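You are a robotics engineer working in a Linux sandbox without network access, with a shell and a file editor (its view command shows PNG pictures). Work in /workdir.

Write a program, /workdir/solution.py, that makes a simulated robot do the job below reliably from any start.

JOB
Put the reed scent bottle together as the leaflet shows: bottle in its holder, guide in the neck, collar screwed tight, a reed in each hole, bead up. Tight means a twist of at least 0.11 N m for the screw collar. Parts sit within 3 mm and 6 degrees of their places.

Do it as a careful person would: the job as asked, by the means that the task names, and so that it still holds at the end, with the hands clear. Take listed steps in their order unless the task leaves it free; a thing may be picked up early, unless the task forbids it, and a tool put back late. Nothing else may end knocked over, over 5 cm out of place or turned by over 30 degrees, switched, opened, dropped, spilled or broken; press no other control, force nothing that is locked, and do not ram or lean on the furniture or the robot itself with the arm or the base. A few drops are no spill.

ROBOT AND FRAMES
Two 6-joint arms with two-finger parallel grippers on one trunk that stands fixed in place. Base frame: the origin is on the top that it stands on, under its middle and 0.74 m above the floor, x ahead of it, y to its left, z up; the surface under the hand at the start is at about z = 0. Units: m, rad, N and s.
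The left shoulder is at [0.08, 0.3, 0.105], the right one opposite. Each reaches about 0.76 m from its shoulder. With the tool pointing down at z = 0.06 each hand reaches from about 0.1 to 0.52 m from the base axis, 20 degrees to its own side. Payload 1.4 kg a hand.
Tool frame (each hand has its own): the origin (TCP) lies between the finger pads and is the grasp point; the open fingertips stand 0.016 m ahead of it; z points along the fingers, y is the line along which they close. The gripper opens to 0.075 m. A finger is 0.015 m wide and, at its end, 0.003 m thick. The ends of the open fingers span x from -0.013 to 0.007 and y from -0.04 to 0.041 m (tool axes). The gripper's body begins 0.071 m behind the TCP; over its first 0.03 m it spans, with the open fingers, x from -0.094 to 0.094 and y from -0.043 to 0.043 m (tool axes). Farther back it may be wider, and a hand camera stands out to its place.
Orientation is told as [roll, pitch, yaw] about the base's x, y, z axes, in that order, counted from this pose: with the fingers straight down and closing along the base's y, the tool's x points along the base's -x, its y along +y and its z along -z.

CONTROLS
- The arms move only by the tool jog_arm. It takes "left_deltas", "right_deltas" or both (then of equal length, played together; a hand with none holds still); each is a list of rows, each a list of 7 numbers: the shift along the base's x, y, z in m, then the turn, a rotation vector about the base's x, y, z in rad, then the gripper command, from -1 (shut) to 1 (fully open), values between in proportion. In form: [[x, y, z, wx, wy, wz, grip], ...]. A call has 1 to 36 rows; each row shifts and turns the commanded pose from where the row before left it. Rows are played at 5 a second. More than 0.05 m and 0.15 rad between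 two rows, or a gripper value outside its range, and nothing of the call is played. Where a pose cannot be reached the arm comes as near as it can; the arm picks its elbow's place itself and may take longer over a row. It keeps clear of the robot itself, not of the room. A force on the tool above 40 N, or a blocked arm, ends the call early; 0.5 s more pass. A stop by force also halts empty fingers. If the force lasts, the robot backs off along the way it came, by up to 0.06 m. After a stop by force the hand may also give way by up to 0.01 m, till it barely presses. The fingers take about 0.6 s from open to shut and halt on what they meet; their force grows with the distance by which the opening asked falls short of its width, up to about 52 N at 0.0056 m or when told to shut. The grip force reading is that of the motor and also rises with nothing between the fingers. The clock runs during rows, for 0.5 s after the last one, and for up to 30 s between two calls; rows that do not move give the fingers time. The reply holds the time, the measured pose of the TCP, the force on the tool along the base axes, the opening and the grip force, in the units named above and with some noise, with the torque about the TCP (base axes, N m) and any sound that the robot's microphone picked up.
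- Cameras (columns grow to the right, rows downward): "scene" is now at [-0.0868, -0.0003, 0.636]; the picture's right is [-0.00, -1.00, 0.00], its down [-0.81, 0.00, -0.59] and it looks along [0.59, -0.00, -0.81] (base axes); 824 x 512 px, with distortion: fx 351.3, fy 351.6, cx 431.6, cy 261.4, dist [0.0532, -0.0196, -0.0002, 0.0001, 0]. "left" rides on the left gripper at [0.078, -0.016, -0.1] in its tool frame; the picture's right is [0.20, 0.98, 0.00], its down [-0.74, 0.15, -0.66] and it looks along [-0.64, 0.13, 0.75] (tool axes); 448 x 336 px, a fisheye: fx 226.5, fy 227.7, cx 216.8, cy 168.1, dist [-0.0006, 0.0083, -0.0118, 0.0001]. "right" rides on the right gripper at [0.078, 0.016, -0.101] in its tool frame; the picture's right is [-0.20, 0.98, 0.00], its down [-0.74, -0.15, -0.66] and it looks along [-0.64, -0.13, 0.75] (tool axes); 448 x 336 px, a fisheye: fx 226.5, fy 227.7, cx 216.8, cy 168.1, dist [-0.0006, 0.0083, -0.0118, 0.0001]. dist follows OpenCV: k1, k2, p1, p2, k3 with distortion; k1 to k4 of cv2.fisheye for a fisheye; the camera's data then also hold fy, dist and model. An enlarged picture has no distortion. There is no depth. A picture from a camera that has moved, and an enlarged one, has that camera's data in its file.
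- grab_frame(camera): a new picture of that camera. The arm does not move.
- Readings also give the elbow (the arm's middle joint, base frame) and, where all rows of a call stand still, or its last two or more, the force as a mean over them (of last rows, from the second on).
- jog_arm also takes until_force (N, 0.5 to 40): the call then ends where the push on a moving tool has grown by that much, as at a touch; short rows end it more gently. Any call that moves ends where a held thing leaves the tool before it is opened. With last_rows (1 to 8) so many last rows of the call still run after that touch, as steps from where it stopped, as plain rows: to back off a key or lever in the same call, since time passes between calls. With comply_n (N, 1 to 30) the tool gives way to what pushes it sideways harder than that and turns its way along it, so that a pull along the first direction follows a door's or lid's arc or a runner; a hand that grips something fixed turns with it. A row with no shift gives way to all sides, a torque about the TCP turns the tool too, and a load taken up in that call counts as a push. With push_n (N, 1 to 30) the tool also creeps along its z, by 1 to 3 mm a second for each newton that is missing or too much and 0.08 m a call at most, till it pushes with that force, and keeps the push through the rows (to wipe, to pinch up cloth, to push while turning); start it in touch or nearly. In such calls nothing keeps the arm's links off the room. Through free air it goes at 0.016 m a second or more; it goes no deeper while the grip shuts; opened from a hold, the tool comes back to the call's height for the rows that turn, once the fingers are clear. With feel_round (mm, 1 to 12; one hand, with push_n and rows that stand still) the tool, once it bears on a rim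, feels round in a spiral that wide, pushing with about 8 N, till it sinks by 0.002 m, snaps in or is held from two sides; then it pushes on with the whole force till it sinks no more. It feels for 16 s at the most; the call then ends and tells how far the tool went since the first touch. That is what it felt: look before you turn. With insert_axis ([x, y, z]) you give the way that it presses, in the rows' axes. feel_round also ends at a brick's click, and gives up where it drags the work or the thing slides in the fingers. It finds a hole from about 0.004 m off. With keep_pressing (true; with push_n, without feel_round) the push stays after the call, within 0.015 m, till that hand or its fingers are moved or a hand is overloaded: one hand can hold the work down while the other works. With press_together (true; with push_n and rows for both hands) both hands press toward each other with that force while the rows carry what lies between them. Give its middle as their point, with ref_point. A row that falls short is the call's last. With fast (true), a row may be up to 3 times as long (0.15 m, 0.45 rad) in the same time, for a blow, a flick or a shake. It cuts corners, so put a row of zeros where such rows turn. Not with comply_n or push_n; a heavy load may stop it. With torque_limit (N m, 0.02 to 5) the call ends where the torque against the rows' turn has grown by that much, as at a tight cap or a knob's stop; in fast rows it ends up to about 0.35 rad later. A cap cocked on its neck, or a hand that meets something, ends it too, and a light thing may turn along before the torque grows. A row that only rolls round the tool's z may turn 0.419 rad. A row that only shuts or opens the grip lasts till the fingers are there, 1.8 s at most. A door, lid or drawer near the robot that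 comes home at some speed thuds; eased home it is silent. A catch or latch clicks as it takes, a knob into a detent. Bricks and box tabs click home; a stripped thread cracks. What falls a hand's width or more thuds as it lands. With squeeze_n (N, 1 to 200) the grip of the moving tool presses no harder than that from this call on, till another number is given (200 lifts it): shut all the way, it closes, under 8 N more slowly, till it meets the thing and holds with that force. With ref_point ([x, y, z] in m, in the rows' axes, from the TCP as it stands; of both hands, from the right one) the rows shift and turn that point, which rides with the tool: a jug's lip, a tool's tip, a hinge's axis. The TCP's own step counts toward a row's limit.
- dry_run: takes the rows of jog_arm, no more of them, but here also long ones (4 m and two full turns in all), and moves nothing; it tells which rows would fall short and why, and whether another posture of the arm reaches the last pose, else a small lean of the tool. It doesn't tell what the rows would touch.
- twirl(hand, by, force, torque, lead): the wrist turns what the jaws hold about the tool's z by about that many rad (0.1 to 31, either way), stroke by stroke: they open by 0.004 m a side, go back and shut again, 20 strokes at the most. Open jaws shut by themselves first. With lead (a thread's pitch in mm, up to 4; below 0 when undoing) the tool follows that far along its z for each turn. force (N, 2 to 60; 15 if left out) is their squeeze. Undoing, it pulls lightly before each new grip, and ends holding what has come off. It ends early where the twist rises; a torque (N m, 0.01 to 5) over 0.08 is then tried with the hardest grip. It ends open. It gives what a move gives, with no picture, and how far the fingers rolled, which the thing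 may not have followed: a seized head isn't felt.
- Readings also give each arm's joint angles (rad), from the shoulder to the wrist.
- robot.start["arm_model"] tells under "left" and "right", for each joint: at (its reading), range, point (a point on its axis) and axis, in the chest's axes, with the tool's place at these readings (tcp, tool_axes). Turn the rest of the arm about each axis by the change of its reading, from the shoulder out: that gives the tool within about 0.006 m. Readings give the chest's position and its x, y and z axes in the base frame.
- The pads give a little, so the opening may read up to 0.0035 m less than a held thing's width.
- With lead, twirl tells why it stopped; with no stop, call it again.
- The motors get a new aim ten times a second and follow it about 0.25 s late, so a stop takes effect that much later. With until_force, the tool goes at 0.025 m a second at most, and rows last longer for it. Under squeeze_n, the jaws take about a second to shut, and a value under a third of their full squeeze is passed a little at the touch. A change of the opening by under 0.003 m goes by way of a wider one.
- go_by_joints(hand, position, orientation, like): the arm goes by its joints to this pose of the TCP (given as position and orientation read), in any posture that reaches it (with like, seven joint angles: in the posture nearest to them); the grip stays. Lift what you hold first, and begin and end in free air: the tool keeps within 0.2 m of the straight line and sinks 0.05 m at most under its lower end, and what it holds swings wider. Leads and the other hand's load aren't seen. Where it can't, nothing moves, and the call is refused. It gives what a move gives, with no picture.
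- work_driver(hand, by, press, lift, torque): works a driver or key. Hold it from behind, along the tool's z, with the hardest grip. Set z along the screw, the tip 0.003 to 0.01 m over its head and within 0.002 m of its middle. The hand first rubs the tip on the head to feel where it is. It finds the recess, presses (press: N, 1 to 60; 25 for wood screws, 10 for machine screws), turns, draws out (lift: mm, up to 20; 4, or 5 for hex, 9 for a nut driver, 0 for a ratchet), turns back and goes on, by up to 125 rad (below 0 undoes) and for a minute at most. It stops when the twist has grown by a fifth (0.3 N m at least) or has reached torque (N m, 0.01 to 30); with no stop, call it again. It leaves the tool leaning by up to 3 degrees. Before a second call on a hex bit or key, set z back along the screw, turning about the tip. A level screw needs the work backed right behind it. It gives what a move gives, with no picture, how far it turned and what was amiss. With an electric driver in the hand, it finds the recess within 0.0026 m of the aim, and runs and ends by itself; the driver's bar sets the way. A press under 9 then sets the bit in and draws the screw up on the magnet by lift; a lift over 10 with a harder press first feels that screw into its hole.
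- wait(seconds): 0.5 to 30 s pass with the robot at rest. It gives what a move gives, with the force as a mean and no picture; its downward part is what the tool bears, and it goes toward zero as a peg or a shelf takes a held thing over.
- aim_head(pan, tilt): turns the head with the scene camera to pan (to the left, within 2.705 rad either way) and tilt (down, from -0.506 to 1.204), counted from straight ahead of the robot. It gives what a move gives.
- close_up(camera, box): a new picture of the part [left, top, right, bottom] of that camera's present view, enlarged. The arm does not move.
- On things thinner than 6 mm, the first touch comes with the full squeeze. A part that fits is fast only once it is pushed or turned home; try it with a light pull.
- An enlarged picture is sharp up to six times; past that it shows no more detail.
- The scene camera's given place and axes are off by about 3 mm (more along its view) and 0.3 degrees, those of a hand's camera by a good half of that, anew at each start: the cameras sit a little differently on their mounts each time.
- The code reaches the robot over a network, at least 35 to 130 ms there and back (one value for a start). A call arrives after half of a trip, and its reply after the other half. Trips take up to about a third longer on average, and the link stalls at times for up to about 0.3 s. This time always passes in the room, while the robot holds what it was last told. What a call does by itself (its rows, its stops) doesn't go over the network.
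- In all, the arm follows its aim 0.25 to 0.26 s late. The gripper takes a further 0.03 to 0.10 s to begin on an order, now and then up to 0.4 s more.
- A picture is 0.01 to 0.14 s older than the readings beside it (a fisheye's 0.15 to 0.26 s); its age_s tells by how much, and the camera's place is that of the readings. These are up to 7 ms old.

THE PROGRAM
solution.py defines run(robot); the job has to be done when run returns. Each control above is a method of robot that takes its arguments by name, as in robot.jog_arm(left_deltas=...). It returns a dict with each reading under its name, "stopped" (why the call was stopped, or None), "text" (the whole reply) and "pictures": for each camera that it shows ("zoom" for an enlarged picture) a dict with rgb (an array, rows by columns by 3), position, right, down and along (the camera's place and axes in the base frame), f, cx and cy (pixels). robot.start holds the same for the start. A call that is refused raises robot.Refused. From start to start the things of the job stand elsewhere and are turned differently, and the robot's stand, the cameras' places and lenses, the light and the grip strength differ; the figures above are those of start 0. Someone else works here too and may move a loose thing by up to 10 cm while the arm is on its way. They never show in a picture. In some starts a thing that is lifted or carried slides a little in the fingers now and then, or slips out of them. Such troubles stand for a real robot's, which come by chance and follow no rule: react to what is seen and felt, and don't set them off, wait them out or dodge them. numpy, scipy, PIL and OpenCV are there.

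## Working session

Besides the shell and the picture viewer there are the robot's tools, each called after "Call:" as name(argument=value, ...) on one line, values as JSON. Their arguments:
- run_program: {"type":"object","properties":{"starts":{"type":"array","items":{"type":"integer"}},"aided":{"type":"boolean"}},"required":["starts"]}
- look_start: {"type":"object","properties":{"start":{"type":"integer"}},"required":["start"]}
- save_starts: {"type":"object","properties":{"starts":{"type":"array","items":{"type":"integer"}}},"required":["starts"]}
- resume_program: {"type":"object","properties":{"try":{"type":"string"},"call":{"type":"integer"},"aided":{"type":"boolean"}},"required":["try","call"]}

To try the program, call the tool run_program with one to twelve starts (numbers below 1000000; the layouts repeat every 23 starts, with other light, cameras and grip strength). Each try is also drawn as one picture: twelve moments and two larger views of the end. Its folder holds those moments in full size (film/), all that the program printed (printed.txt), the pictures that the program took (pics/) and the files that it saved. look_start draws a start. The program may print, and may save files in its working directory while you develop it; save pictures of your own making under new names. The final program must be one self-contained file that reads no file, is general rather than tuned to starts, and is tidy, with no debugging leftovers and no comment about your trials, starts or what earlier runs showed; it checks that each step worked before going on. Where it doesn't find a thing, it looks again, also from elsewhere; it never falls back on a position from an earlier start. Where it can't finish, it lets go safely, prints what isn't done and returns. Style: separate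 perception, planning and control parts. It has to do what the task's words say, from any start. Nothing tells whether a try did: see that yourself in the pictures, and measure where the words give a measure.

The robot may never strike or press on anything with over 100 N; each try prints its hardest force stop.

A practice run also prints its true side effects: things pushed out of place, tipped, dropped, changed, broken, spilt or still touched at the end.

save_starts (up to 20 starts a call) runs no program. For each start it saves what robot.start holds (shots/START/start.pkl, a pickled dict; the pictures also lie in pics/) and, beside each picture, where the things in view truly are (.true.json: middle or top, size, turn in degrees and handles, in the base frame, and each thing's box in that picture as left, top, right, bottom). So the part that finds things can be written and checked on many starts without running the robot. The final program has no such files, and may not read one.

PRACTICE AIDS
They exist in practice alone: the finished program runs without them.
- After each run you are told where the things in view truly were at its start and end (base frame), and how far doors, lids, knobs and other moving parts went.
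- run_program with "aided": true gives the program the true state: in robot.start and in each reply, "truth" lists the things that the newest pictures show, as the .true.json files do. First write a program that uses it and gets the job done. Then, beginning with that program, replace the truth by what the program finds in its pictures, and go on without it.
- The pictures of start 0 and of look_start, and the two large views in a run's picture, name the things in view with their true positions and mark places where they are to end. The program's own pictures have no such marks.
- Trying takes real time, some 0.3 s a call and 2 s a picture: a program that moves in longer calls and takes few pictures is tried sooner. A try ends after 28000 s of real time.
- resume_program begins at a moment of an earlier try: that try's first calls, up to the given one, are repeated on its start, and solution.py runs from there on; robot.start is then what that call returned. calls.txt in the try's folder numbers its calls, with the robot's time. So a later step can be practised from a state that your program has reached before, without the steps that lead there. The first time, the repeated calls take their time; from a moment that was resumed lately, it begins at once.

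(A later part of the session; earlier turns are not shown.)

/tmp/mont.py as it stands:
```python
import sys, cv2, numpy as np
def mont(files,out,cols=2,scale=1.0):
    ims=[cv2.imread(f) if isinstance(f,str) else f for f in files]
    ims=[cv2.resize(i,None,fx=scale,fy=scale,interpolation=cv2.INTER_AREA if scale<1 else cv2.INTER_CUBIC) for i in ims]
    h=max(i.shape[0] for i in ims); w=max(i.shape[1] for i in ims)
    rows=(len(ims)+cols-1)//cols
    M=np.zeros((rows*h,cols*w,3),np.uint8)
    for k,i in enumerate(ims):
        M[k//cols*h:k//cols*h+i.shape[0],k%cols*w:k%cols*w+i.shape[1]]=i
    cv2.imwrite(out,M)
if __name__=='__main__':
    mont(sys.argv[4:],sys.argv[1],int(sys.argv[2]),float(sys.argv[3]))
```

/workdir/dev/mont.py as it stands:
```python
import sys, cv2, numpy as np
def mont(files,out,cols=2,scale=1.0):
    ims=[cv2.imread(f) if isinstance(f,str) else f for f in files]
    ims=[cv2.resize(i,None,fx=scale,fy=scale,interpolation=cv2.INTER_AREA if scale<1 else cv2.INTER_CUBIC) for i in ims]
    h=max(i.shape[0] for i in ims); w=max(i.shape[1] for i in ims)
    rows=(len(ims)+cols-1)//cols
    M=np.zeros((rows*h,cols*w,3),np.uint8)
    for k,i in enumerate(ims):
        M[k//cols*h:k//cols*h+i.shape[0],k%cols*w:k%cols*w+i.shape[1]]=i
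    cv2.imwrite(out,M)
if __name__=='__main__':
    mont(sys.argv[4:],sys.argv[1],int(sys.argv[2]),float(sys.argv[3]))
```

Call:
run_program(starts=[124,125,126,127,128,129,130,131,132,133,134,135], aided=true)

```text
start 124: the program ran to its end; ended at 619 s after 320 calls; force stops 0; side effects: none; picture: runs/029_start124/film.png
truly, at the start (base frame, m): diffuser bottle middle [0.211, 0.35, 0.044], turned 8.0 degrees; reed guide middle [0.168, -0.023, 0.011], turned -3.0 degrees; diffuser reed middle [0.321, -0.067, 0.089], turned -119.0 degrees; diffuser reed middle [0.304, -0.097, 0.089], turned -119.0 degrees; diffuser reed middle [0.288, -0.126, 0.089], turned -119.0 degrees; diffuser reed middle [0.271, -0.156, 0.089], turned -119.0 degrees; diffuser reed middle [0.254, -0.186, 0.089], turned -119.0 degrees; screw collar middle [0.171, 0.164, 0.01], turned 146.0 degrees; reed rack middle [0.289, -0.127, 0.022], turned -119.0 degrees; bottle holder middle [0.3, 0.07, 0.016], turned -90.0 degrees; leaflet middle [0.504, 0.009, 0.133], turned -92.0 degrees
truly, at the end (base frame, m): diffuser bottle middle [0.3, 0.07, 0.056], turned 178.0 degrees; reed guide middle [0.3, 0.07, 0.102], turned 26.0 degrees; diffuser reed middle [0.293, 0.077, 0.099], turned -104.0 degrees; diffuser reed middle [0.291, 0.066, 0.099], turned -107.0 degrees; diffuser reed middle [0.306, 0.078, 0.099], turned -128.0 degrees; diffuser reed middle [0.302, 0.059, 0.099], turned -142.0 degrees; diffuser reed middle [0.31, 0.068, 0.099], turned -121.0 degrees; screw collar middle [0.3, 0.07, 0.098], turned 137.0 degrees
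Done: the reed scent bottle is put together.

start 125: the program ran to its end; ended at 669 s after 321 calls; force stops 0; side effects: none; picture: runs/029_start125/film.png
truly, at the start (base frame, m): diffuser bottle middle [0.23, 0.114, 0.044], turned 131.0 degrees; reed guide middle [0.363, -0.123, 0.011], turned 19.0 degrees; diffuser reed middle [0.215, -0.381, 0.089], turned -102.0 degrees; diffuser reed middle [0.207, -0.414, 0.089], turned -102.0 degrees; diffuser reed middle [0.2, -0.447, 0.089], turned -102.0 degrees; diffuser reed middle [0.193, -0.48, 0.089], turned -102.0 degrees; diffuser reed middle [0.186, -0.514, 0.089], turned -102.0 degrees; screw collar middle [0.199, -0.119, 0.01], turned -21.0 degrees; bottle holder middle [0.3, -0.23, 0.016], turned -90.0 degrees; leaflet middle [0.556, -0.347, 0.133], turned -89.0 degrees; reed rack middle [0.202, -0.447, 0.022], turned -102.0 degrees
truly, at the end (base frame, m): diffuser bottle middle [0.3, -0.23, 0.056], turned 89.0 degrees; reed guide middle [0.301, -0.23, 0.102], turned 0.0 degrees; diffuser reed middle [0.297, -0.22, 0.099], turned -59.0 degrees; diffuser reed middle [0.309, -0.236, 0.099], turned -49.0 degrees; diffuser reed middle [0.309, -0.224, 0.099], turned -12.0 degrees; diffuser reed middle [0.29, -0.23, 0.099], turned 9.0 degrees; diffuser reed middle [0.298, -0.239, 0.099], turned -28.0 degrees; screw collar middle [0.3, -0.23, 0.098], turned -60.0 degrees; reed rack middle [0.202, -0.447, 0.022], turned -102.0 degrees; bottle holder middle [0.3, -0.23, 0.016], turned -90.0 degrees; leaflet middle [0.556, -0.347, 0.133], turned -89.0 degrees
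Done: the reed scent bottle is put together.

start 126: the program ran to its end; ended at 624 s after 301 calls; force stops 0; side effects: none; picture: runs/029_start126/film.png
truly, at the start (base frame, m): diffuser bottle middle [0.28, -0.034, 0.044], turned 47.0 degrees; reed guide middle [0.374, -0.094, 0.011], turned 83.0 degrees; diffuser reed middle [0.303, -0.344, 0.089], turned -109.0 degrees; diffuser reed middle [0.292, -0.376, 0.089], turned -109.0 degrees; diffuser reed middle [0.281, -0.408, 0.089], turned -109.0 degrees; diffuser reed middle [0.27, -0.44, 0.089], turned -109.0 degrees; diffuser reed middle [0.259, -0.473, 0.089], turned -109.0 degrees; screw collar middle [0.177, -0.132, 0.01], turned -169.0 degrees; reed rack middle [0.282, -0.408, 0.022], turned -109.0 degrees; bottle holder middle [0.35, -0.23, 0.016], turned -90.0 degrees
truly, at the end (base frame, m): diffuser bottle middle [0.35, -0.23, 0.056], turned -2.0 degrees; reed guide middle [0.35, -0.23, 0.102], turned 57.0 degrees; diffuser reed middle [0.34, -0.227, 0.098], turned -88.0 degrees; diffuser reed middle [0.344, -0.238, 0.099], turned -78.0 degrees; diffuser reed middle [0.357, -0.238, 0.099], turned -69.0 degrees; diffuser reed middle [0.35, -0.219, 0.099], turned -62.0 degrees; diffuser reed middle [0.359, -0.226, 0.099], turned -56.0 degrees; screw collar middle [0.35, -0.23, 0.098], turned 135.0 degrees; reed rack middle [0.282, -0.408, 0.022], turned -109.0 degrees; bottle holder middle [0.35, -0.23, 0.016], turned -91.0 degrees
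Done: the reed scent bottle is put together.

start 127: the program ran to its end; ended at 705 s after 325 calls; force stops 0; side effects: none; picture: runs/029_start127/film.png
truly, at the start (base frame, m): diffuser bottle middle [0.11, -0.122, 0.044], turned 168.0 degrees; reed guide middle [0.169, 0.027, 0.011], turned 147.0 degrees; diffuser reed middle [0.273, -0.363, 0.089], turned -121.0 degrees; diffuser reed middle [0.256, -0.392, 0.089], turned -121.0 degrees; diffuser reed middle [0.238, -0.421, 0.089], turned -121.0 degrees; diffuser reed middle [0.221, -0.45, 0.089], turned -121.0 degrees; diffuser reed middle [0.203, -0.479, 0.089], turned -121.0 degrees; screw collar middle [0.342, -0.017, 0.01], turned -175.0 degrees; reed rack middle [0.24, -0.421, 0.022], turned -121.0 degrees
truly, at the end (base frame, m): diffuser bottle middle [0.3, -0.18, 0.056], turned 89.0 degrees; reed guide middle [0.301, -0.18, 0.102], turned 105.0 degrees; diffuser reed middle [0.304, -0.19, 0.099], turned -79.0 degrees; diffuser reed middle [0.311, -0.181, 0.099], turned -73.0 degrees; diffuser reed middle [0.292, -0.186, 0.099], turned -62.0 degrees; diffuser reed middle [0.305, -0.17, 0.098], turned -51.0 degrees; diffuser reed middle [0.293, -0.173, 0.099], turned -29.0 degrees; screw collar middle [0.3, -0.18, 0.098], turned 165.0 degrees; reed rack middle [0.24, -0.421, 0.022], turned -121.0 degrees; bottle holder middle [0.3, -0.18, 0.016], turned -90.0 degrees
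Done: the reed scent bottle is put together.

start 128: the program ran to its end; ended at 753 s after 342 calls; force stops 0; side effects: none; picture: runs/029_start128/film.png
truly, at the start (base frame, m): diffuser bottle middle [0.146, 0.19, 0.044], turned -171.0 degrees; reed guide middle [0.183, -0.057, 0.011], turned 63.0 degrees; diffuser reed middle [0.314, -0.154, 0.089], turned -69.0 degrees; diffuser reed middle [0.326, -0.186, 0.089], turned -69.0 degrees; diffuser reed middle [0.338, -0.218, 0.089], turned -69.0 degrees; diffuser reed middle [0.35, -0.25, 0.089], turned -69.0 degrees; diffuser reed middle [0.361, -0.282, 0.089], turned -69.0 degrees; screw collar middle [0.105, -0.063, 0.01], turned -78.0 degrees; reed rack middle [0.339, -0.217, 0.022], turned -69.0 degrees; bottle holder middle [0.3, -0.03, 0.016], turned -90.0 degrees; leaflet middle [0.527, 0.0, 0.133], turned -86.0 degrees
truly, at the end (base frame, m): diffuser bottle middle [0.3, -0.03, 0.056], turned 89.0 degrees; reed guide middle [0.3, -0.029, 0.102], turned 50.0 degrees; diffuser reed middle [0.29, -0.026, 0.099], turned -52.0 degrees; diffuser reed middle [0.294, -0.038, 0.099], turned -44.0 degrees; diffuser reed middle [0.305, -0.039, 0.099], turned -36.0 degrees; diffuser reed middle [0.301, -0.019, 0.099], turned -30.0 degrees; diffuser reed middle [0.31, -0.027, 0.099], turned -25.0 degrees; screw collar middle [0.3, -0.03, 0.098], turned -49.0 degrees; reed rack middle [0.339, -0.217, 0.022], turned -69.0 degrees
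Trouble: proud False
Done: the reed scent bottle is put together.

start 129: the program ran to its end; ended at 735 s after 335 calls; force stops 0; side effects: none; picture: runs/029_start129/film.png
truly, at the start (base frame, m): diffuser bottle middle [0.126, -0.086, 0.044], turned -180.0 degrees; reed guide middle [0.411, -0.175, 0.011], turned 114.0 degrees; diffuser reed middle [0.28, -0.292, 0.089], turned -83.0 degrees; diffuser reed middle [0.286, -0.327, 0.089], turned -86.0 degrees; diffuser reed middle [0.288, -0.359, 0.089], turned -83.0 degrees; diffuser reed middle [0.293, -0.393, 0.089], turned -83.0 degrees; diffuser reed middle [0.297, -0.427, 0.089], turned -83.0 degrees; screw collar middle [0.111, 0.016, 0.01], turned 152.0 degrees; reed rack middle [0.29, -0.359, 0.022], turned -83.0 degrees; leaflet middle [0.561, -0.081, 0.133], turned -90.0 degrees; bottle holder middle [0.3, -0.13, 0.016], turned -90.0 degrees
truly, at the end (base frame, m): diffuser bottle middle [0.3, -0.13, 0.056], turned 89.0 degrees; reed guide middle [0.3, -0.13, 0.102], turned 138.0 degrees; diffuser reed middle [0.308, -0.137, 0.099], turned -49.0 degrees; diffuser reed middle [0.309, -0.125, 0.099], turned -43.0 degrees; diffuser reed middle [0.289, -0.129, 0.099], turned 11.0 degrees; diffuser reed middle [0.298, -0.12, 0.098], turned -24.0 degrees; diffuser reed middle [0.296, -0.14, 0.099], turned 22.0 degrees; screw collar middle [0.3, -0.13, 0.098], turned 106.0 degrees; reed rack middle [0.288, -0.359, 0.022], turned -82.0 degrees
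Done: the reed scent bottle is put together.

start 130: the program ran to its end; ended at 705 s after 324 calls; force stops 0; side effects: none; picture: runs/029_start130/film.png
truly, at the start (base frame, m): diffuser bottle middle [0.316, -0.04, 0.044], turned -113.0 degrees; reed guide middle [0.395, 0.074, 0.011], turned -131.0 degrees; diffuser reed middle [0.388, -0.306, 0.089], turned -126.0 degrees; diffuser reed middle [0.368, -0.333, 0.089], turned -126.0 degrees; diffuser reed middle [0.348, -0.361, 0.089], turned -126.0 degrees; diffuser reed middle [0.328, -0.388, 0.089], turned -126.0 degrees; diffuser reed middle [0.308, -0.415, 0.089], turned -126.0 degrees; screw collar middle [0.112, -0.05, 0.01], turned -124.0 degrees; reed rack middle [0.35, -0.361, 0.022], turned -126.0 degrees; bottle holder middle [0.35, -0.18, 0.016], turned -90.0 degrees; leaflet middle [0.603, -0.104, 0.133], turned -91.0 degrees
truly, at the end (base frame, m): diffuser bottle middle [0.35, -0.18, 0.056], turned 179.0 degrees; reed guide middle [0.35, -0.179, 0.102], turned -141.0 degrees; diffuser reed middle [0.358, -0.173, 0.098], turned -105.0 degrees; diffuser reed middle [0.346, -0.17, 0.099], turned -156.0 degrees; diffuser reed middle [0.359, -0.185, 0.099], turned -149.0 degrees; diffuser reed middle [0.34, -0.18, 0.098], turned -86.0 degrees; diffuser reed middle [0.348, -0.19, 0.099], turned -81.0 degrees; screw collar middle [0.35, -0.18, 0.098], turned -172.0 degrees; reed rack middle [0.35, -0.361, 0.022], turned -126.0 degrees; bottle holder middle [0.35, -0.18, 0.016], turned -90.0 degrees
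Trouble: the right camera does not show the bottle where it was.
Done: the reed scent bottle is put together.

start 131: the program ran to its end; ended at 703 s after 354 calls; force stops 0; side effects: none; picture: runs/029_start131/film.png
truly, at the start (base frame, m): diffuser bottle middle [0.371, 0.391, 0.044], turned -129.0 degrees; reed guide middle [0.224, 0.052, 0.011], turned -53.0 degrees; diffuser reed middle [0.232, -0.048, 0.089], turned -61.0 degrees; diffuser reed middle [0.249, -0.077, 0.089], turned -61.0 degrees; diffuser reed middle [0.265, -0.107, 0.089], turned -61.0 degrees; diffuser reed middle [0.282, -0.137, 0.089], turned -61.0 degrees; diffuser reed middle [0.299, -0.166, 0.089], turned -61.0 degrees; screw collar middle [0.211, 0.393, 0.01], turned 25.0 degrees; bottle holder middle [0.35, 0.12, 0.016], turned -90.0 degrees; leaflet middle [0.593, 0.199, 0.133], turned -77.0 degrees; reed rack middle [0.266, -0.106, 0.022], turned -61.0 degrees
truly, at the end (base frame, m): diffuser bottle middle [0.35, 0.12, 0.056], turned 180.0 degrees; reed guide middle [0.35, 0.12, 0.102], turned -22.0 degrees; diffuser reed middle [0.341, 0.124, 0.098], turned -59.0 degrees; diffuser reed middle [0.351, 0.13, 0.098], turned -104.0 degrees; diffuser reed middle [0.344, 0.111, 0.099], turned -52.0 degrees; diffuser reed middle [0.355, 0.111, 0.099], turned -41.0 degrees; diffuser reed middle [0.36, 0.122, 0.098], turned -58.0 degrees; screw collar middle [0.35, 0.12, 0.098], turned -56.0 degrees
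Done: the reed scent bottle is put together.

start 132: the program ran to its end; ended at 695 s after 332 calls; force stops 0; side effects: none; picture: runs/029_start132/film.png
truly, at the start (base frame, m): diffuser bottle middle [0.184, -0.005, 0.044], turned 44.0 degrees; reed guide middle [0.235, -0.082, 0.011], turned 30.0 degrees; diffuser reed middle [0.27, -0.194, 0.089], turned -54.0 degrees; diffuser reed middle [0.29, -0.219, 0.089], turned -54.0 degrees; diffuser reed middle [0.31, -0.25, 0.089], turned -55.0 degrees; diffuser reed middle [0.329, -0.277, 0.089], turned -54.0 degrees; diffuser reed middle [0.349, -0.305, 0.089], turned -54.0 degrees; screw collar middle [0.291, 0.202, 0.01], turned -48.0 degrees; reed rack middle [0.311, -0.248, 0.022], turned -54.0 degrees; leaflet middle [0.586, -0.147, 0.133], turned -97.0 degrees; bottle holder middle [0.35, -0.08, 0.016], turned -90.0 degrees
truly, at the end (base frame, m): diffuser bottle middle [0.35, -0.08, 0.056], turned -2.0 degrees; reed guide middle [0.35, -0.08, 0.102], turned 11.0 degrees; diffuser reed middle [0.34, -0.082, 0.099], turned -3.0 degrees; diffuser reed middle [0.345, -0.07, 0.098], turned -36.0 degrees; diffuser reed middle [0.348, -0.09, 0.099], turned -31.0 degrees; diffuser reed middle [0.359, -0.084, 0.099], turned 21.0 degrees; diffuser reed middle [0.357, -0.072, 0.098], turned -14.0 degrees; screw collar middle [0.35, -0.08, 0.098], turned -79.0 degrees; reed rack middle [0.311, -0.249, 0.022], turned -54.0 degrees
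Trouble: the right camera does not show the bottle where it was.
Done: the reed scent bottle is put together.

start 133: the program ran to its end; ended at 779 s after 390 calls; force stops 0; side effects: none; picture: runs/029_start133/film.png
truly, at the start (base frame, m): diffuser bottle middle [0.337, 0.256, 0.044], turned 59.0 degrees; reed guide middle [0.21, 0.118, 0.011], turned 66.0 degrees; diffuser reed middle [0.292, -0.026, 0.089], turned -116.0 degrees; diffuser reed middle [0.278, -0.057, 0.089], turned -116.0 degrees; diffuser reed middle [0.263, -0.087, 0.089], turned -116.0 degrees; diffuser reed middle [0.248, -0.118, 0.089], turned -116.0 degrees; diffuser reed middle [0.233, -0.148, 0.089], turned -116.0 degrees; screw collar middle [0.363, 0.398, 0.01], turned -48.0 degrees; bottle holder middle [0.35, 0.12, 0.016], turned -90.0 degrees; reed rack middle [0.264, -0.087, 0.022], turned -116.0 degrees; leaflet middle [0.573, 0.034, 0.133], turned -102.0 degrees
truly, at the end (base frame, m): diffuser bottle middle [0.35, 0.12, 0.056], turned 88.0 degrees; reed guide middle [0.35, 0.121, 0.102], turned 66.0 degrees; diffuser reed middle [0.34, 0.122, 0.098], turned -111.0 degrees; diffuser reed middle [0.348, 0.13, 0.099], turned -123.0 degrees; diffuser reed middle [0.359, 0.126, 0.099], turned -121.0 degrees; diffuser reed middle [0.346, 0.111, 0.099], turned -118.0 degrees; diffuser reed middle [0.358, 0.113, 0.099], turned -115.0 degrees; screw collar middle [0.35, 0.12, 0.098], turned -95.0 degrees
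Trouble: the left camera does not show the bottle where it was.
Trouble: missed once
Trouble: proud True
Trouble: proud True
Trouble: proud True
Done: the reed scent bottle is put together.
Not sure: one reed was not seen to go all the way down.

start 134: the program ran to its end; ended at 687 s after 332 calls; force stops 0; side effects: none; picture: runs/029_start134/film.png
truly, at the start (base frame, m): diffuser bottle middle [0.221, 0.086, 0.044], turned -118.0 degrees; reed guide middle [0.187, 0.192, 0.011], turned 21.0 degrees; diffuser reed middle [0.214, -0.245, 0.027], turned -89.0 degrees; diffuser reed middle [0.214, -0.279, 0.027], turned -92.0 degrees; diffuser reed middle [0.213, -0.313, 0.027], turned 95.0 degrees; diffuser reed middle [0.213, -0.347, 0.027], turned -92.0 degrees; diffuser reed middle [0.212, -0.38, 0.027], turned -89.0 degrees; screw collar middle [0.121, 0.013, 0.01], turned -39.0 degrees; leaflet middle [0.484, -0.117, 0.133], turned -80.0 degrees; reed rack middle [0.146, -0.312, 0.03], turned -91.0 degrees; bottle holder middle [0.25, -0.08, 0.016], turned -90.0 degrees
truly, at the end (base frame, m): diffuser bottle middle [0.25, -0.08, 0.056], turned 178.0 degrees; reed guide middle [0.25, -0.08, 0.102], turned -9.0 degrees; diffuser reed middle [0.245, -0.089, 0.099], turned -64.0 degrees; diffuser reed middle [0.239, -0.078, 0.098], turned -20.0 degrees; diffuser reed middle [0.248, -0.07, 0.099], turned 70.0 degrees; diffuser reed middle [0.259, -0.075, 0.099], turned -20.0 degrees; diffuser reed middle [0.257, -0.087, 0.099], turned -63.0 degrees; screw collar middle [0.25, -0.08, 0.098], turned -68.0 degrees; reed rack middle [0.146, -0.312, 0.03], turned -91.0 degrees
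Trouble: the left camera does not show the guide where it was.
Done: the reed scent bottle is put together.

start 135: the program ran to its end; ended at 632 s after 299 calls; force stops 0; side effects: none; picture: runs/029_start135/film.png
truly, at the start (base frame, m): diffuser bottle middle [0.417, -0.134, 0.044], turned 128.0 degrees; reed guide middle [0.185, -0.32, 0.011], turned -98.0 degrees; diffuser reed middle [0.348, -0.246, 0.089], turned -82.0 degrees; diffuser reed middle [0.353, -0.28, 0.089], turned -82.0 degrees; diffuser reed middle [0.357, -0.314, 0.089], turned -82.0 degrees; diffuser reed middle [0.362, -0.348, 0.089], turned -82.0 degrees; diffuser reed middle [0.367, -0.381, 0.089], turned -82.0 degrees; screw collar middle [0.195, -0.027, 0.01], turned 169.0 degrees; reed rack middle [0.359, -0.313, 0.022], turned -82.0 degrees; bottle holder middle [0.3, -0.13, 0.016], turned -90.0 degrees; leaflet middle [0.575, -0.057, 0.133], turned -90.0 degrees
truly, at the end (base frame, m): diffuser bottle middle [0.3, -0.13, 0.056], turned 88.0 degrees; reed guide middle [0.3, -0.13, 0.102], turned -13.0 degrees; diffuser reed middle [0.307, -0.138, 0.099], turned -58.0 degrees; diffuser reed middle [0.295, -0.14, 0.099], turned -50.0 degrees; diffuser reed middle [0.31, -0.126, 0.099], turned -43.0 degrees; diffuser reed middle [0.29, -0.128, 0.099], turned 20.0 degrees; diffuser reed middle [0.299, -0.12, 0.099], turned -33.0 degrees; screw collar middle [0.3, -0.13, 0.098], turned 138.0 degrees; reed rack middle [0.359, -0.313, 0.022], turned -82.0 degrees
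Done: the reed scent bottle is put together.
```

```bash
cd /workdir; grep -n -B14 -A6 "missed once" runs/029_start133/log.txt | cut -c1-170; grep -n -B8 -A3 "proud" runs/029_start133/log.txt | cut -c1-170 | head -50; ls runs/029_start133/dbg | tail -60 | tr '\n' ' '; cat dev/trailer.py | head -120
```

```text
355-[310 638s]   stem 148_stem_measure_reed_over q 0.95 n 83 [-0.2  0.7  0.  -2.5  8.9  0. ] sd [0.2 0.2 0.2 2.  2.5 1. ] tip [-1.6  0.3 -0. ]
356-[312 642s]   line_up 2 calls [ 1.3  0.5  0.   4.8 -6.5 -3.8] -> [  0.6   0.5   0.    9.1   1.  -12.8]
357-[314 642s]   guide q 0.96 [ 0.1 -0.  -0.   0.   0.1  1.5]
358-[314 642s]   guide q 0.96 [-1.   0.1 -0.4  0.1  0.   1.2]
359-[314 642s]   stem 149_stem_measure_reed_over q 0.83 n 72 [ 0.7 -0.5  0.  -3.6 -3.7 -0. ] sd [0.2 0.2 0.2 2.  2.7 1. ] tip [ 1.3 -1.   0. ]
360-[316 646s]   line_up 2 calls [ -0.6   1.5   0.   12.7   4.7 -12.8] -> [-0.6 -0.7  0.   7.2  1.7 -6.9]
361-[318 646s]   guide q 0.94 [-0.1  0.  -0.   0.   0.1  0.1]
362-[318 646s]   guide q 0.95 [-1.  -0.  -0.3  0.  -0.   1.9]
363-[318 646s]   stem 150_stem_measure_reed_over q 0.97 n 84 [-0.2 -0.1 -0.   3.8 -1.2  0. ] sd [0.2 0.2 0.2 2.  2.6 1. ] tip [0.  0.5 0. ]
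364-[322 653s]   line_up 4 calls [-0.7 -1.1  0.   3.4  2.9 -6.8] -> [-1.6 -3.2  0.  -0.3 -0.5 -1.1]
365-[325 656s]   guide q 0.95 [-0.   0.  -0.  -0.   0.1 -2.5]
366-[325 656s]   guide q 0.93 [-0.9  0.1 -0.2  0.   0.   4.4]
367-[325 656s]   stem 151_stem_measure_reed_over q 0.97 n 62 [-0.  -0.7 -0.  -6.1  4.1 -0. ] sd [0.3 0.2 0.2 2.  3.  1. ] tip [-0.6 -1.6 -0. ]
368-[325 656s]   in hole [-4.5 -1.2  0.1] lean 0.002
369:[325 656s] Trouble: missed once
370-[325 656s]    truth bottle [0.35, 0.12, 0.056] 88.0 0; guide [0.351, 0.12, 0.102] 80.0 0; reed [0.292, -0.026, 0.089] -116.0 1; reed [0.348, 0.135, 0.193] -123.0 1; r
371-[329 661s]   guide q 0.95 [-0.  -0.  -0.   0.   0.1  0.6]
372-[329 661s]   guide q 0.97 [-0.9  0.1 -0.3  0.1  0.   4. ]
373-[329 661s]   stem 152_stem_measure_reed_over q 0.99 n 86 [-0.5  0.8  0.  -2.5  1.8  0. ] sd [0.2 0.2 0.2 1.9 2.6 1. ] tip [-0.8  0.4 -0. ]
374-[330 664s]   line_up 1 calls [-0.4 -2.7  0.  15.4 -9.8 -1.6] -> [-0.1  0.1  0.   2.6  4.9 -7.3]
375-[332 664s]   guide q 0.94 [-0.1  0.1 -0.   0.   0.  -0.4]
414-[364 718s]   guide q 0.92 [-1.1  0.2 -0.3  0.   0.  10.5]
415-[364 718s]   stem 164_stem_measure_reed_over q 0.78 n 67 [ 0.5  0.2 -0.  -1.7  1.6 -0. ] sd [0.2 0.2 0.2 2.  2.8 1. ] tip [ 0.2 -0.1  0. ]
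416-[364 718s]   in hole [-0.4  0.   6.9] lean 0.035
417-[367 730s] settle_reed right  
418-[369 730s]   guide q 0.89 [ -0.4   0.2  -0.    0.    0.1 -37. ]
419-[369 730s]   guide q 0.94 [-1.   0.2 -0.3  0.1 -0.   9. ]
420-[369 730s]   stem 165_stem_look_at_hole q 0.69 n 20 [-0.   0.1  0.  52.  15.   0. ] sd [ 0.5  0.3  0.1 11.4 24.2  1. ] tip [-1.4  5.   0.1]
421-[369 730s]   stem 166_stem_look_at_hole q 0.80 n 24 [ 0.1  0.   0.   2.6 -7.1 -0. ] sd [ 0.3  0.2  0.1  8.9 10.8  1. ] tip [0.7 0.3 0. ]
422:[369 730s] Trouble: proud True
423-[369 730s]    truth bottle [0.35, 0.12, 0.056] 88.0 0; guide [0.35, 0.121, 0.102] 66.0 0; reed [0.34, 0.122, 0.098] -111.0 4; reed [0.348, 0.131, 0.099] -123.0 1; ree
424-[375 741s]   guide q 0.88 [-0.  -0.  -0.   0.   0.1 -0.4]
425-[375 741s]   guide q 0.95 [-1.   0.2 -0.3  0.1 -0.   9.8]
426-[375 741s]   stem 167_stem_look_at_hole q 0.83 n 24 [-0.   0.   0.  53.7 15.5  0. ] sd [ 0.5  0.3  0.1 11.2 24.2  1. ] tip [-1.5  5.1  0.1]
427-[375 741s]   stem 168_stem_look_at_hole q 0.65 n 20 [  0.4   0.1   0.  -10.3  33.3   0. ] sd [ 0.3  0.2  0.1  8.7 10.5  1. ] tip [-2.8 -0.9  0.1]
428:[375 741s] Trouble: proud True
429-[375 741s]    truth bottle [0.35, 0.12, 0.056] 88.0 0; guide [0.35, 0.121, 0.102] 66.0 0; reed [0.34, 0.122, 0.098] -111.0 4; reed [0.348, 0.131, 0.099] -123.0 1; ree
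430-[381 751s]   guide q 0.90 [-0.  -0.  -0.   0.   0.1 -0.2]
431-[381 751s]   guide q 0.94 [-1.   0.2 -0.3  0.1 -0.  10.2]
432-[381 751s]   stem 169_stem_look_at_hole q 0.79 n 23 [ 0.  -0.   0.  53.5 15.4  0. ] sd [ 0.5  0.3  0.1 11.3 24.2  1. ] tip [-1.5  5.1  0.1]
433-[381 751s]   stem 170_stem_look_at_hole q 0.74 n 23 [ 0.3  0.1  0.  -9.2 30.2  0. ] sd [ 0.3  0.2  0.1  8.8 10.8  1. ] tip [-2.5 -0.8  0. ]
434:[381 751s] Trouble: proud True
435-[381 751s]    truth bottle [0.35, 0.12, 0.056] 88.0 0; guide [0.35, 0.121, 0.102] 66.0 0; reed [0.34, 0.122, 0.098] -111.0 4; reed [0.348, 0.131, 0.099] -123.0 1; ree
436-[386 764s] park right
437-[388 773s] park left
147_stem_measure_reed_over.pkl 147_stem_measure_reed_over_0.jpg 147_stem_measure_reed_over_1.jpg 148_stem_measure_reed_over.pkl 148_stem_measure_reed_over_0.jpg 148_stem_measure_reed_over_1.jpg 149_stem_measure_reed_over.pkl 149_stem_measure_reed_over_0.jpg 149_stem_measure_reed_over_1.jpg 150_stem_measure_reed_over.pkl 150_stem_measure_reed_over_0.jpg 150_stem_measure_reed_over_1.jpg 151_stem_measure_reed_over.pkl 151_stem_measure_reed_over_0.jpg 151_stem_measure_reed_over_1.jpg 152_stem_measure_reed_over.pkl 152_stem_measure_reed_over_0.jpg 152_stem_measure_reed_over_1.jpg 153_stem_measure_reed_over.pkl 153_stem_measure_reed_over_0.jpg 153_stem_measure_reed_over_1.jpg 154_stem_measure_reed_over.pkl 154_stem_measure_reed_over_0.jpg 154_stem_measure_reed_over_1.jpg 155_guide_guide_in.pkl 155_guide_guide_in_0.jpg 156_guide_fit_any_yaw.pkl 156_guide_fit_any_yaw_0.jpg 157_guide_fit_any_yaw.pkl 157_guide_fit_any_yaw_0.jpg 158_stem_look_at_hole.pkl 158_stem_look_at_hole_0.jpg 159_stem_look_at_hole.pkl 159_stem_look_at_hole_0.jpg 160_stem_look_at_reed.pkl 160_stem_look_at_reed_0.jpg 161_stem_measure.pkl 161_stem_measure_0.jpg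 161_stem_measure_1.jpg 162_stem_measure_reed_over.pkl 162_stem_measure_reed_over_0.jpg 162_stem_measure_reed_over_1.jpg 163_stem_measure_reed_over.pkl 163_stem_measure_reed_over_0.jpg 163_stem_measure_reed_over_1.jpg 164_stem_measure_reed_over.pkl 164_stem_measure_reed_over_0.jpg 164_stem_measure_reed_over_1.jpg 165_stem_look_at_hole.pkl 165_stem_look_at_hole_0.jpg 166_stem_look_at_hole.pkl 166_stem_look_at_hole_0.jpg 167_stem_look_at_hole.pkl 167_stem_look_at_hole_0.jpg 168_stem_look_at_hole.pkl 168_stem_look_at_hole_0.jpg 169_stem_look_at_hole.pkl 169_stem_look_at_hole_0.jpg 170_stem_look_at_hole.pkl 170_stem_look_at_hole_0.jpg 

# ---- development only ----
import pickle, time, sys, traceback, os
np.set_printoptions(precision=1, suppress=True, linewidth=200)
_S = dict(n=0, calls=0, clock=0.0, truth={}, job=None)
class _Robot:
    def __init__(s, r): s.r = r; s.start = r.start; s.Refused = r.Refused
    def __getattr__(s, name):
        f = getattr(s.r, name)
        def g(**k):
            _S['calls'] += 1
            t = time.time(); r = f(**k); _S['wall'] = _S.get('wall', 0) + time.time() - t
            _S['clock'] = r.get('clock', _S['clock']); _S['last'] = r
            if 'truth' in r: _S['truth'] = r['truth']
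            snd = [l for l in r.get('text', '').split('\n') if 'sound' in l.lower() or 'hear' in l.lower()]
            if r.get('stopped') or snd: _log(name, 'STOPPED', r.get('stopped'), snd)
            return r
        return g
def _log(*a):
    with open('log.txt', 'a') as f: print('[%d %.0fs]' % (_S['calls'], _S['clock']), *a, file=f)
import builtins
def print(*a, **k):
    builtins.print(*a, **k)
    if 'file' not in k: _log(*a)
    if str(a[0]).startswith('Trouble'): _truth()
def dbg(*a):
    print(*a) if str(a[0]).startswith('Trouble') else _log(*a)
def _truth():
    T = _S['truth']; T = T.get('things', []) if isinstance(T, dict) else T
    _log('   truth', *['%s %s %s %s;' % (t['name'].split()[-1], t['centre'], t.get('yaw'), t.get('tilt', '')) for t in T])
def _overlay(v, edges, scale=1.0):
    im = np.ascontiguousarray((255 * (v.rgb[..., ::-1] / 255.) ** .8).astype(np.uint8))
    if scale != 1: im = cv2.resize(im, None, fx=scale, fy=scale, interpolation=cv2.INTER_CUBIC)
    if len(edges.points):
        for p, ok in zip(v.project(edges.points), matches(v, edges)):
            cv2.circle(im, tuple(np.int32(((p + .5) * scale - .5) * 16)), 16, (0, 255, 0) if ok else (0, 0, 255), -1, cv2.LINE_AA, 4)
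    return im
_fit_things = fit_things
def fit_things(views, things, prior, others=(), search=True):
    fit = _fit_things(views, things, prior, others, search)
    caller = sys._getframe(1).f_code.co_name
    if caller in ('<listcomp>', 'fit_any_yaw') and not np.all(views[0].dist == 0): return fit
    if caller == 'guide_in' and fit.quality > .85:
        _log('  guide q %.2f' % fit.quality, fit.twist * 1000); return fit
    _S['n'] += 1; os.makedirs('dbg', exist_ok=True); name = 'dbg/%03d_%s_%s' % (_S['n'], things[0].shape.name, caller.strip('<>'))
    moved = [Thing(t.shape, fit.moved(t.pose)) for t in things]
    for k, v in enumerate(views): cv2.imwrite(name + '_%d.jpg' % k, _overlay(v, edges_in_view(v, moved, others), 1.0 if v.size[0] > 500 else 1.3))
    light = [dict(rgb=v.rgb, pose=v.pose, focal=v.focal, centre=v.centre, dist=v.dist, fisheye=v.fisheye, table=v.table, hidden=np.packbits(v.hidden)) for v in views]
    pickle.dump((light, [(t.shape.name, t.pose) for t in things], prior, [(t.shape.name, t.pose) for t in others]), open(name + '.pkl', 'wb'))
    _log('  fit', name[4:], 'q %.2f n %d' % (fit.quality, fit.found), fit.twist * 1000, 'sd', np.sqrt(np.diag(fit.covariance)) * 1000)
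    return fit
_line_up = Hand.line_up
def _line_up2(self, tool, point, tolerance, hover=0.0, tries=8):
    def m():
        T = self.model.tool(self.dipped(self.joints, point, apply(tool, point)[2]) if hover else self.joints); return twist_between(T, tool, apply(T, point)) * 1000
    c = _S['calls']; m0 = m(); r = _line_up(self, tool, point, tolerance, hover, tries)
    _log('  line_up', _S['calls'] - c, 'calls', m0, '->', m()); return r
Hand.line_up = _line_up2
_drive = Hand._drive
def _drive2(self, postures, touching=False, rest=2):
    q0 = self.joints; _drive(self, postures, touching, rest)
    with open('moves.txt', 'a') as f: print(_S['calls'], self.side, int(touching), len(postures), 'want', (postures[-1] - q0) * 1000, 'miss', (postures[-1] - self.joints) * 1000, 'bias', self.bias * 1000, 'fr', self.friction * 1000, 'F', _S['last'][self.side + '_ft_force'], file=f)
Hand._drive = _drive2
def _trace(cls, name):
    f = getattr(cls, name)
    def g(self, *a, **k):
        _log(name, *[getattr(getattr(x, 'shape', None), 'name', getattr(x, 'side', '')) for x in a]); return f(self, *a, **k)
    setattr(cls, name, g)
for _n in TRACED: _trace(Job, _n)
_grip = Hand.grip
def _grip2(self, force): _grip(self, force); _log('  grip width %.1f force %s' % (self.opening * 1000, _S['last'][self.side + '_gripper_force']))
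Hand.grip = _grip2
def _holders(job): return [job.observer, job.observer.head, *job.hands] + [h.camera for h in job.hands]
def checkpoint(job, name):
    robot = job.observer.robot; job.troubles = None
    for o in _holders(job): o.robot = None
    class P(pickle.Pickler):
        def persistent_id(s, o):
            if isinstance(o, type) and globals().get(o.__name__) is o and o.__module__ == __name__: return o.__name__
            if isinstance(o, (Shape, Part)):
                for k, v in globals().items():
                    if v is o: return k
    P(open('state_%s.pkl' % name, 'wb')).dump(job)
    for o in _holders(job): o.robot = robot
    job.troubles = Trouble, robot.Refused
    _log('CHECKPOINT', name)
def restore(path, robot):
    class U(pickle.Unpickler):
        def persistent_load(s, k): return globals()[k]
    job = U(open(path, 'rb')).load()
    for o in _holders(job): o.robot = robot
    job.troubles = Trouble, robot.Refused
    return job
_prepare = Job.prepare_reeds
def _prepare2(self): _prepare(self); checkpoint(self, 'tight')
Job.prepare_reeds = _prepare2
_recover = Job.recover
def _recover2(self):
    _S['rec'] = _S.get('rec', 0) + 1
    if _S['rec'] < 4: checkpoint(self, 'rec%d' % _S['rec'])
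    _recover(self)
Job.recover = _recover2
_report = Job.report
def _report2(self):
    if GUIDE in self.world.things: self.observer.from_head(self.world[GUIDE].hull, .1)
    _truth(); _report(self)
Job.report = _report2
_run = run
def run(robot):
    t0 = time.time(); robot = _Robot(robot)
    try: MAIN(robot)
    except Exception: traceback.print_exc(file=sys.stdout)
    _log('end; wall %.0f s, of it in calls %.0f s' % (time.time() - t0, _S.get('wall', 0)))
def _light(v): return dict(rgb=v.rgb, pose=v.pose, focal=v.focal, centre=v.centre, dist=v.dist, fisheye=v.fisheye, table=v.table, hidden=np.packbits(v.hidden))
_fit_stem = fit_stem
def fit_stem(views, reed, prior, others, earlier=(None, None), pivot=BEAD_MIDDLE, tip_shows=False):
    fit = _fit_stem(views, reed, prior, others, earlier, pivot, tip_shows)
    _S['n'] += 1; os.makedirs('dbg', exist_ok=True); name = 'dbg/%03d_stem_%s' % (_S['n'], sys._getframe(1).f_code.co_name)
    moved = Thing(REED, fit.moved(reed.pose))
```

```bash
cd /workdir/runs/029_start133; python3 ../../dev/mont.py /tmp/m.png 4 1.0 dbg/164_stem_measure_reed_over_0.jpg dbg/164_stem_measure_reed_over_1.jpg dbg/165_stem_look_at_hole_0.jpg dbg/166_stem_look_at_hole_0.jpg; sed -n 345,356p log.txt | cut -c1-170; grep -n "^31[0-9] \|^32[0-3] " moves.txt | cut -c1-230
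```

```text
[299 625s]   guide q 0.96 [-0.   0.1 -0.   0.   0.   1.8]
[299 625s]   guide q 0.97 [-0.9  0.1 -0.3  0.1 -0.   5.6]
[299 625s]   stem 146_stem_measure_reed_over q 0.98 n 84 [-0.9  0.6  0.   2.  -1.6  0. ] sd [0.2 0.2 0.2 2.  2.6 1. ] tip [-0.6  0.9  0. ]
[303 632s]   line_up 4 calls [ -0.7  -2.9   0.   14.8 -11.4  -0.2] -> [-0.9 -0.7  0.   4.7  5.9 -7.3]
[305 632s]   guide q 0.96 [ 0.  -0.1 -0.   0.   0.1  2.3]
[305 632s]   guide q 0.97 [-0.9  0.1 -0.3  0.   0.   3.5]
[305 632s]   stem 147_stem_measure_reed_over q 0.98 n 86 [ 0.1 -0.3 -0.   1.3 -0.8  0. ] sd [0.2 0.2 0.2 2.  2.5 1. ] tip [ 0.2 -0.1  0. ]
[308 638s]   line_up 3 calls [-1.1 -0.7  0.   3.4  6.7 -7.3] -> [-0.3  0.8  0.   2.3  2.4 -3.7]
[310 638s]   guide q 0.94 [ 0.   0.  -0.   0.   0.1 -2. ]
[310 638s]   guide q 0.95 [-0.9  0.  -0.3  0.1 -0.   3. ]
[310 638s]   stem 148_stem_measure_reed_over q 0.95 n 83 [-0.2  0.7  0.  -2.5  8.9  0. ] sd [0.2 0.2 0.2 2.  2.5 1. ] tip [-1.6  0.3 -0. ]
[312 642s]   line_up 2 calls [ 1.3  0.5  0.   4.8 -6.5 -3.8] -> [  0.6   0.5   0.    9.1   1.  -12.8]
139:311 right 0 2 want [ 0.   6.7 -4.9  0.   0.   4.7] miss [-1.3  6.5 -6.   1.3 -0.1  3.1] bias [  1.7   3.  -20.2   5.5  -2.8  -1.8] fr [10.7 27.2 19.4 27.8 18.5 18.5] F [-0.3, -2.2, -1.0]
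140:312 right 0 2 want [ 0.   5.5 -4.2  0.   0.   7.2] miss [-1.3  4.3 -2.5 -0.4  0.4 -1.9] bias [  1.7   4.7 -21.1   5.5  -2.8  -2.2] fr [10.7 28.  20.  27.8 18.5 18.2] F [-1.9, -4.3, -5.2]
141:315 right 0 2 want [ 0.   5.1 -3.6  0.   0.  -8.3] miss [-1.6 -5.5 -1.4 -0.8  2.6  0.7] bias [  1.7   4.4 -21.4   5.5  -2.8  -2.1] fr [10.7 27.7 20.3 27.8 18.5 18.1] F [-0.2, -0.4, 0.2]
142:316 right 0 2 want [ 0.  -4.9 -2.5  0.   0.   0. ] miss [ 1.1  4.2 -3.1  4.6 -1.  -0.6] bias [  1.7   5.3 -22.    5.5  -2.8  -2.1] fr [10.7 27.1 20.7 27.8 18.5 18.1] F [0.3, 0.5, 0.1]
143:319 right 0 2 want [0.  0.  5.1 0.  0.  0. ] miss [  1.   -3.4 -11.5  -3.   -0.8  -0.2] bias [  1.7   5.3 -25.7   5.5  -2.8  -2.1] fr [10.7 27.1 20.  27.8 18.5 18.1] F [-0.3, -1.2, -2.0]
144:320 right 0 2 want [  0.    0.  -16.3   0.    0.    0. ] miss [-0.8 -0.4  6.2 -0.   0.4  0.7] bias [  1.7   5.3 -24.    5.5  -2.8  -2.1] fr [10.7 27.1 19.2 27.8 18.5 18.1] F [0.6, 0.1, 1.0]
145:321 right 0 2 want [0.  0.  5.9 0.  0.  0. ] miss [  1.3   2.3 -13.5   2.2   0.6   0.3] bias [  1.7   5.3 -30.1   5.5  -2.8  -2.1] fr [10.7 27.1 18.5 27.8 18.5 18.1] F [-0.3, 0.3, 0.1]
146:322 right 0 2 want [  0.    0.  -10.1   0.    0.   -3.9] miss [-0.4 -1.4 17.2 -1.9  0.3  2. ] bias [  1.7   5.3 -21.8   5.5  -2.8  -1.7] fr [10.7 27.1 17.7 27.8 18.5 17.8] F [2.5, 3.2, 3.8]
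147:323 right 1 7 want [ 0.  43.8  0.   0.   0.   0. ] miss [-2.2 15.8 -1.2  8.2 -2.  -2.4] bias [  1.7   5.3 -21.8   5.5  -2.8  -1.7] fr [10.7 27.1 17.7 27.8 18.5 17.8] F [-2.7, -4.5, -3.5]
```

View /tmp/m.png

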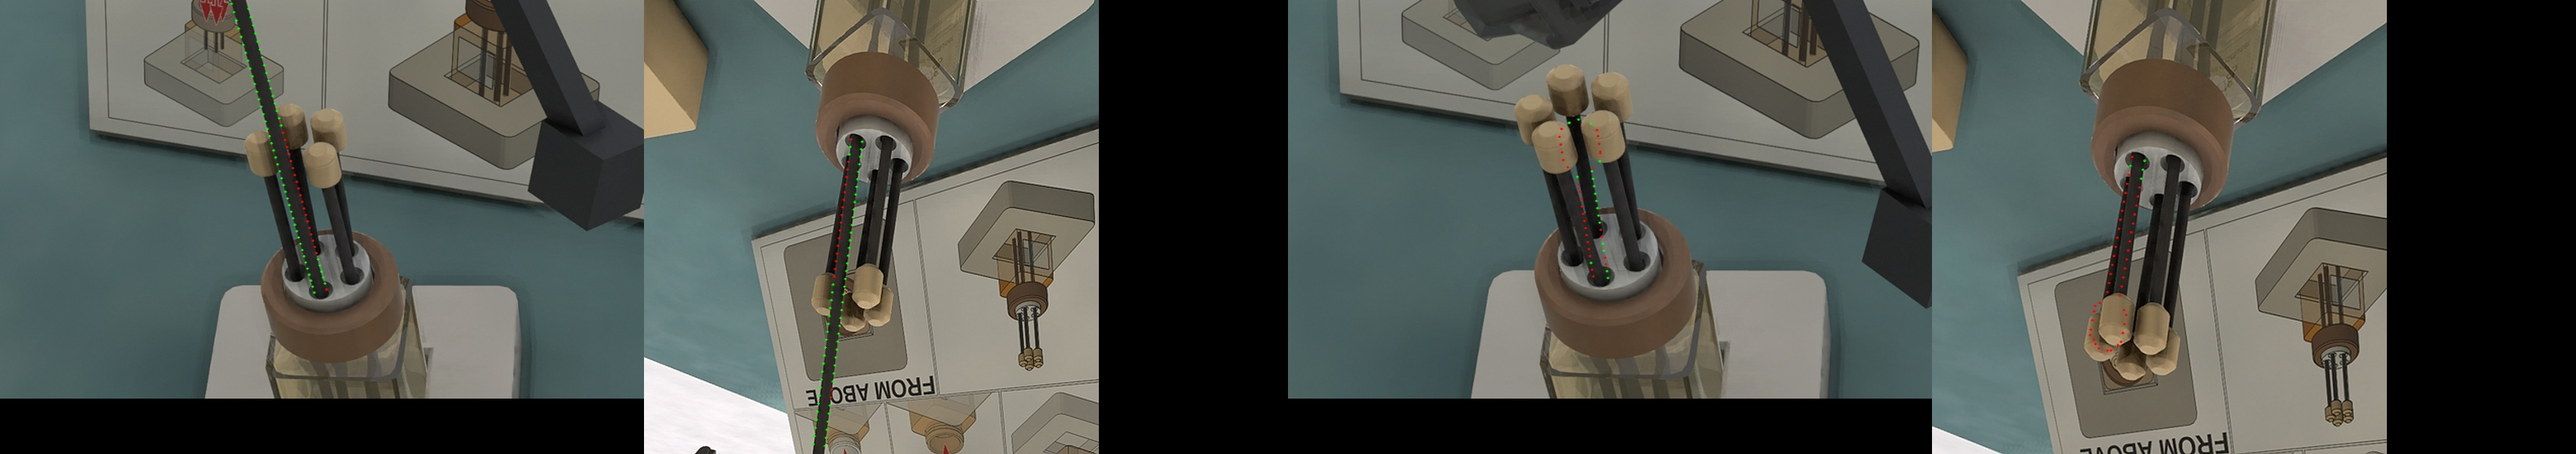

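```bash
cd /workdir; for d in runs/02[89]_*; do echo -n "$(basename $d) tilt:"; grep "truth" $d/log.txt | tail -1 | tr ';' '\n' | grep " reed" | awk '{printf " %s",$NF}'; echo -n "  twists:"; grep " turned " $d/log.txt | tail -9 | awk '{printf " %s",$NF}'; grep " turned " $d/log.txt | tail -1 | awk '{printf "  left %s\n",$(NF-2)}'; done; cat runs/029_start133/printed.txt; grep -h STOPPED runs/02[6-9]_*/log.txt | cut -c1-200 | head
```

```text
028_start106 tilt: 1 1 1 0 0  twists: 0.15 0.12 0.22 0.22 0.23 0.20 0.20 0.20 0.33  left -0.17
028_start114 tilt: 0 0 2 2 1  twists: 0.15 0.18 0.16 0.22 0.21 0.16 0.24 0.27 0.37  left -0.25
028_start115 tilt: 3 2 3 2 4  twists: 0.02 0.12 0.15 0.15 0.22 0.19 0.20 0.21 0.40  left -0.13
028_start116 tilt: 1 2 2 1 1  twists: 0.14 0.19 0.13 0.13 0.19 0.20 0.17 0.20 0.31  left -0.21
028_start117 tilt: 0 0 1 3 3  twists: 0.09 0.14 0.14 0.18 0.20 0.20 0.24 0.21 0.40  left -0.13
028_start118 tilt: 1 2 2 2 0  twists: 0.21 0.20 0.16 0.21 0.21 0.24 0.18 0.25 0.34  left -0.33
028_start119 tilt: 2 0 1 0 1  twists: 0.03 0.12 0.18 0.17 0.20 0.23 0.23 0.23 0.32  left -0.13
028_start120 tilt: 1 0 2 0 0  twists: 0.14 0.14 0.12 0.15 0.22 0.21 0.23 0.19 0.35  left -0.17
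028_start121 tilt: 3 1 0 1 2  twists: 0.13 0.15 0.16 0.17 0.18 0.20 0.21 0.22 0.34  left -0.17
028_start122 tilt: 0 0 2 0 1  twists: 0.17 0.21 0.18 0.19 0.20 0.25 0.14 0.22 0.39  left -0.29
028_start123 tilt: 0 1 0 3 1  twists: 0.09 0.03 0.10 0.16 0.18 0.19 0.22 0.22 0.35  left -0.25
028_start78 tilt: 1 2 0 1 1  twists: 0.17 0.18 0.17 0.21 0.19 0.23 0.19 0.28 0.32  left -0.17
029_start124 tilt: 1 0 0 2 0  twists: 0.14 0.15 0.16 0.15 0.20 0.21 0.21 0.19 0.36  left -0.17
029_start125 tilt: 0 2 2 0 1  twists: 0.18 0.18 0.17 0.16 0.19 0.24 0.20 0.24 0.39  left -0.17
029_start126 tilt: 3 0 0 0 1  twists: 0.18 0.17 0.18 0.20 0.15 0.16 0.16 0.26 0.36  left -0.25
029_start127 tilt: 0 2 2 3 1  twists: -0.02 0.17 0.17 0.19 0.21 0.27 0.23 0.19 0.40  left -0.13
029_start128 tilt: 0 0 0 1 0  twists: 0.01 0.13 0.15 0.12 0.20 0.19 0.23 0.26 0.33  left -0.13
029_start129 tilt: 0 1 2 3 1  twists: 0.20 0.21 0.29 0.24 0.27 0.22 0.14 0.16 0.30  left -0.33
029_start130 tilt: 3 1 1 2 2  twists: 0.14 0.23 0.21 0.23 0.19 0.20 0.18 0.17 0.37  left -0.25
029_start131 tilt: 3 2 1 1 3  twists: 0.10 0.15 0.17 0.21 0.16 0.25 0.20 0.20 0.38  left -0.17
029_start132 tilt: 0 3 1 2 3  twists: 0.01 0.11 0.15 0.20 0.21 0.24 0.19 0.25 0.44  left -0.13
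029_start133 tilt: 3 1 1 2 2  twists: 0.16 0.14 0.18 0.24 0.22 0.24 0.28 0.23 0.23  left -0.21
029_start134 tilt: 2 2 0 0 1  twists: 0.07 0.17 0.14 0.19 0.24 0.21 0.18 0.25 0.40  left -0.13
029_start135 tilt: 0 1 1 2 0  twists: 0.11 0.13 0.16 0.15 0.20 0.22 0.21 0.21 0.31  left -0.17
Trouble: the left camera does not show the bottle where it was.
Trouble: missed once
Trouble: proud True
Trouble: proud True
Trouble: proud True
Done: the reed scent bottle is put together.
Not sure: one reed was not seen to go all the way down.
[38 84s] jog_arm STOPPED stopped in row 11 (left hand): the held thing left the tool; the commanded pose is now the measured one []
```

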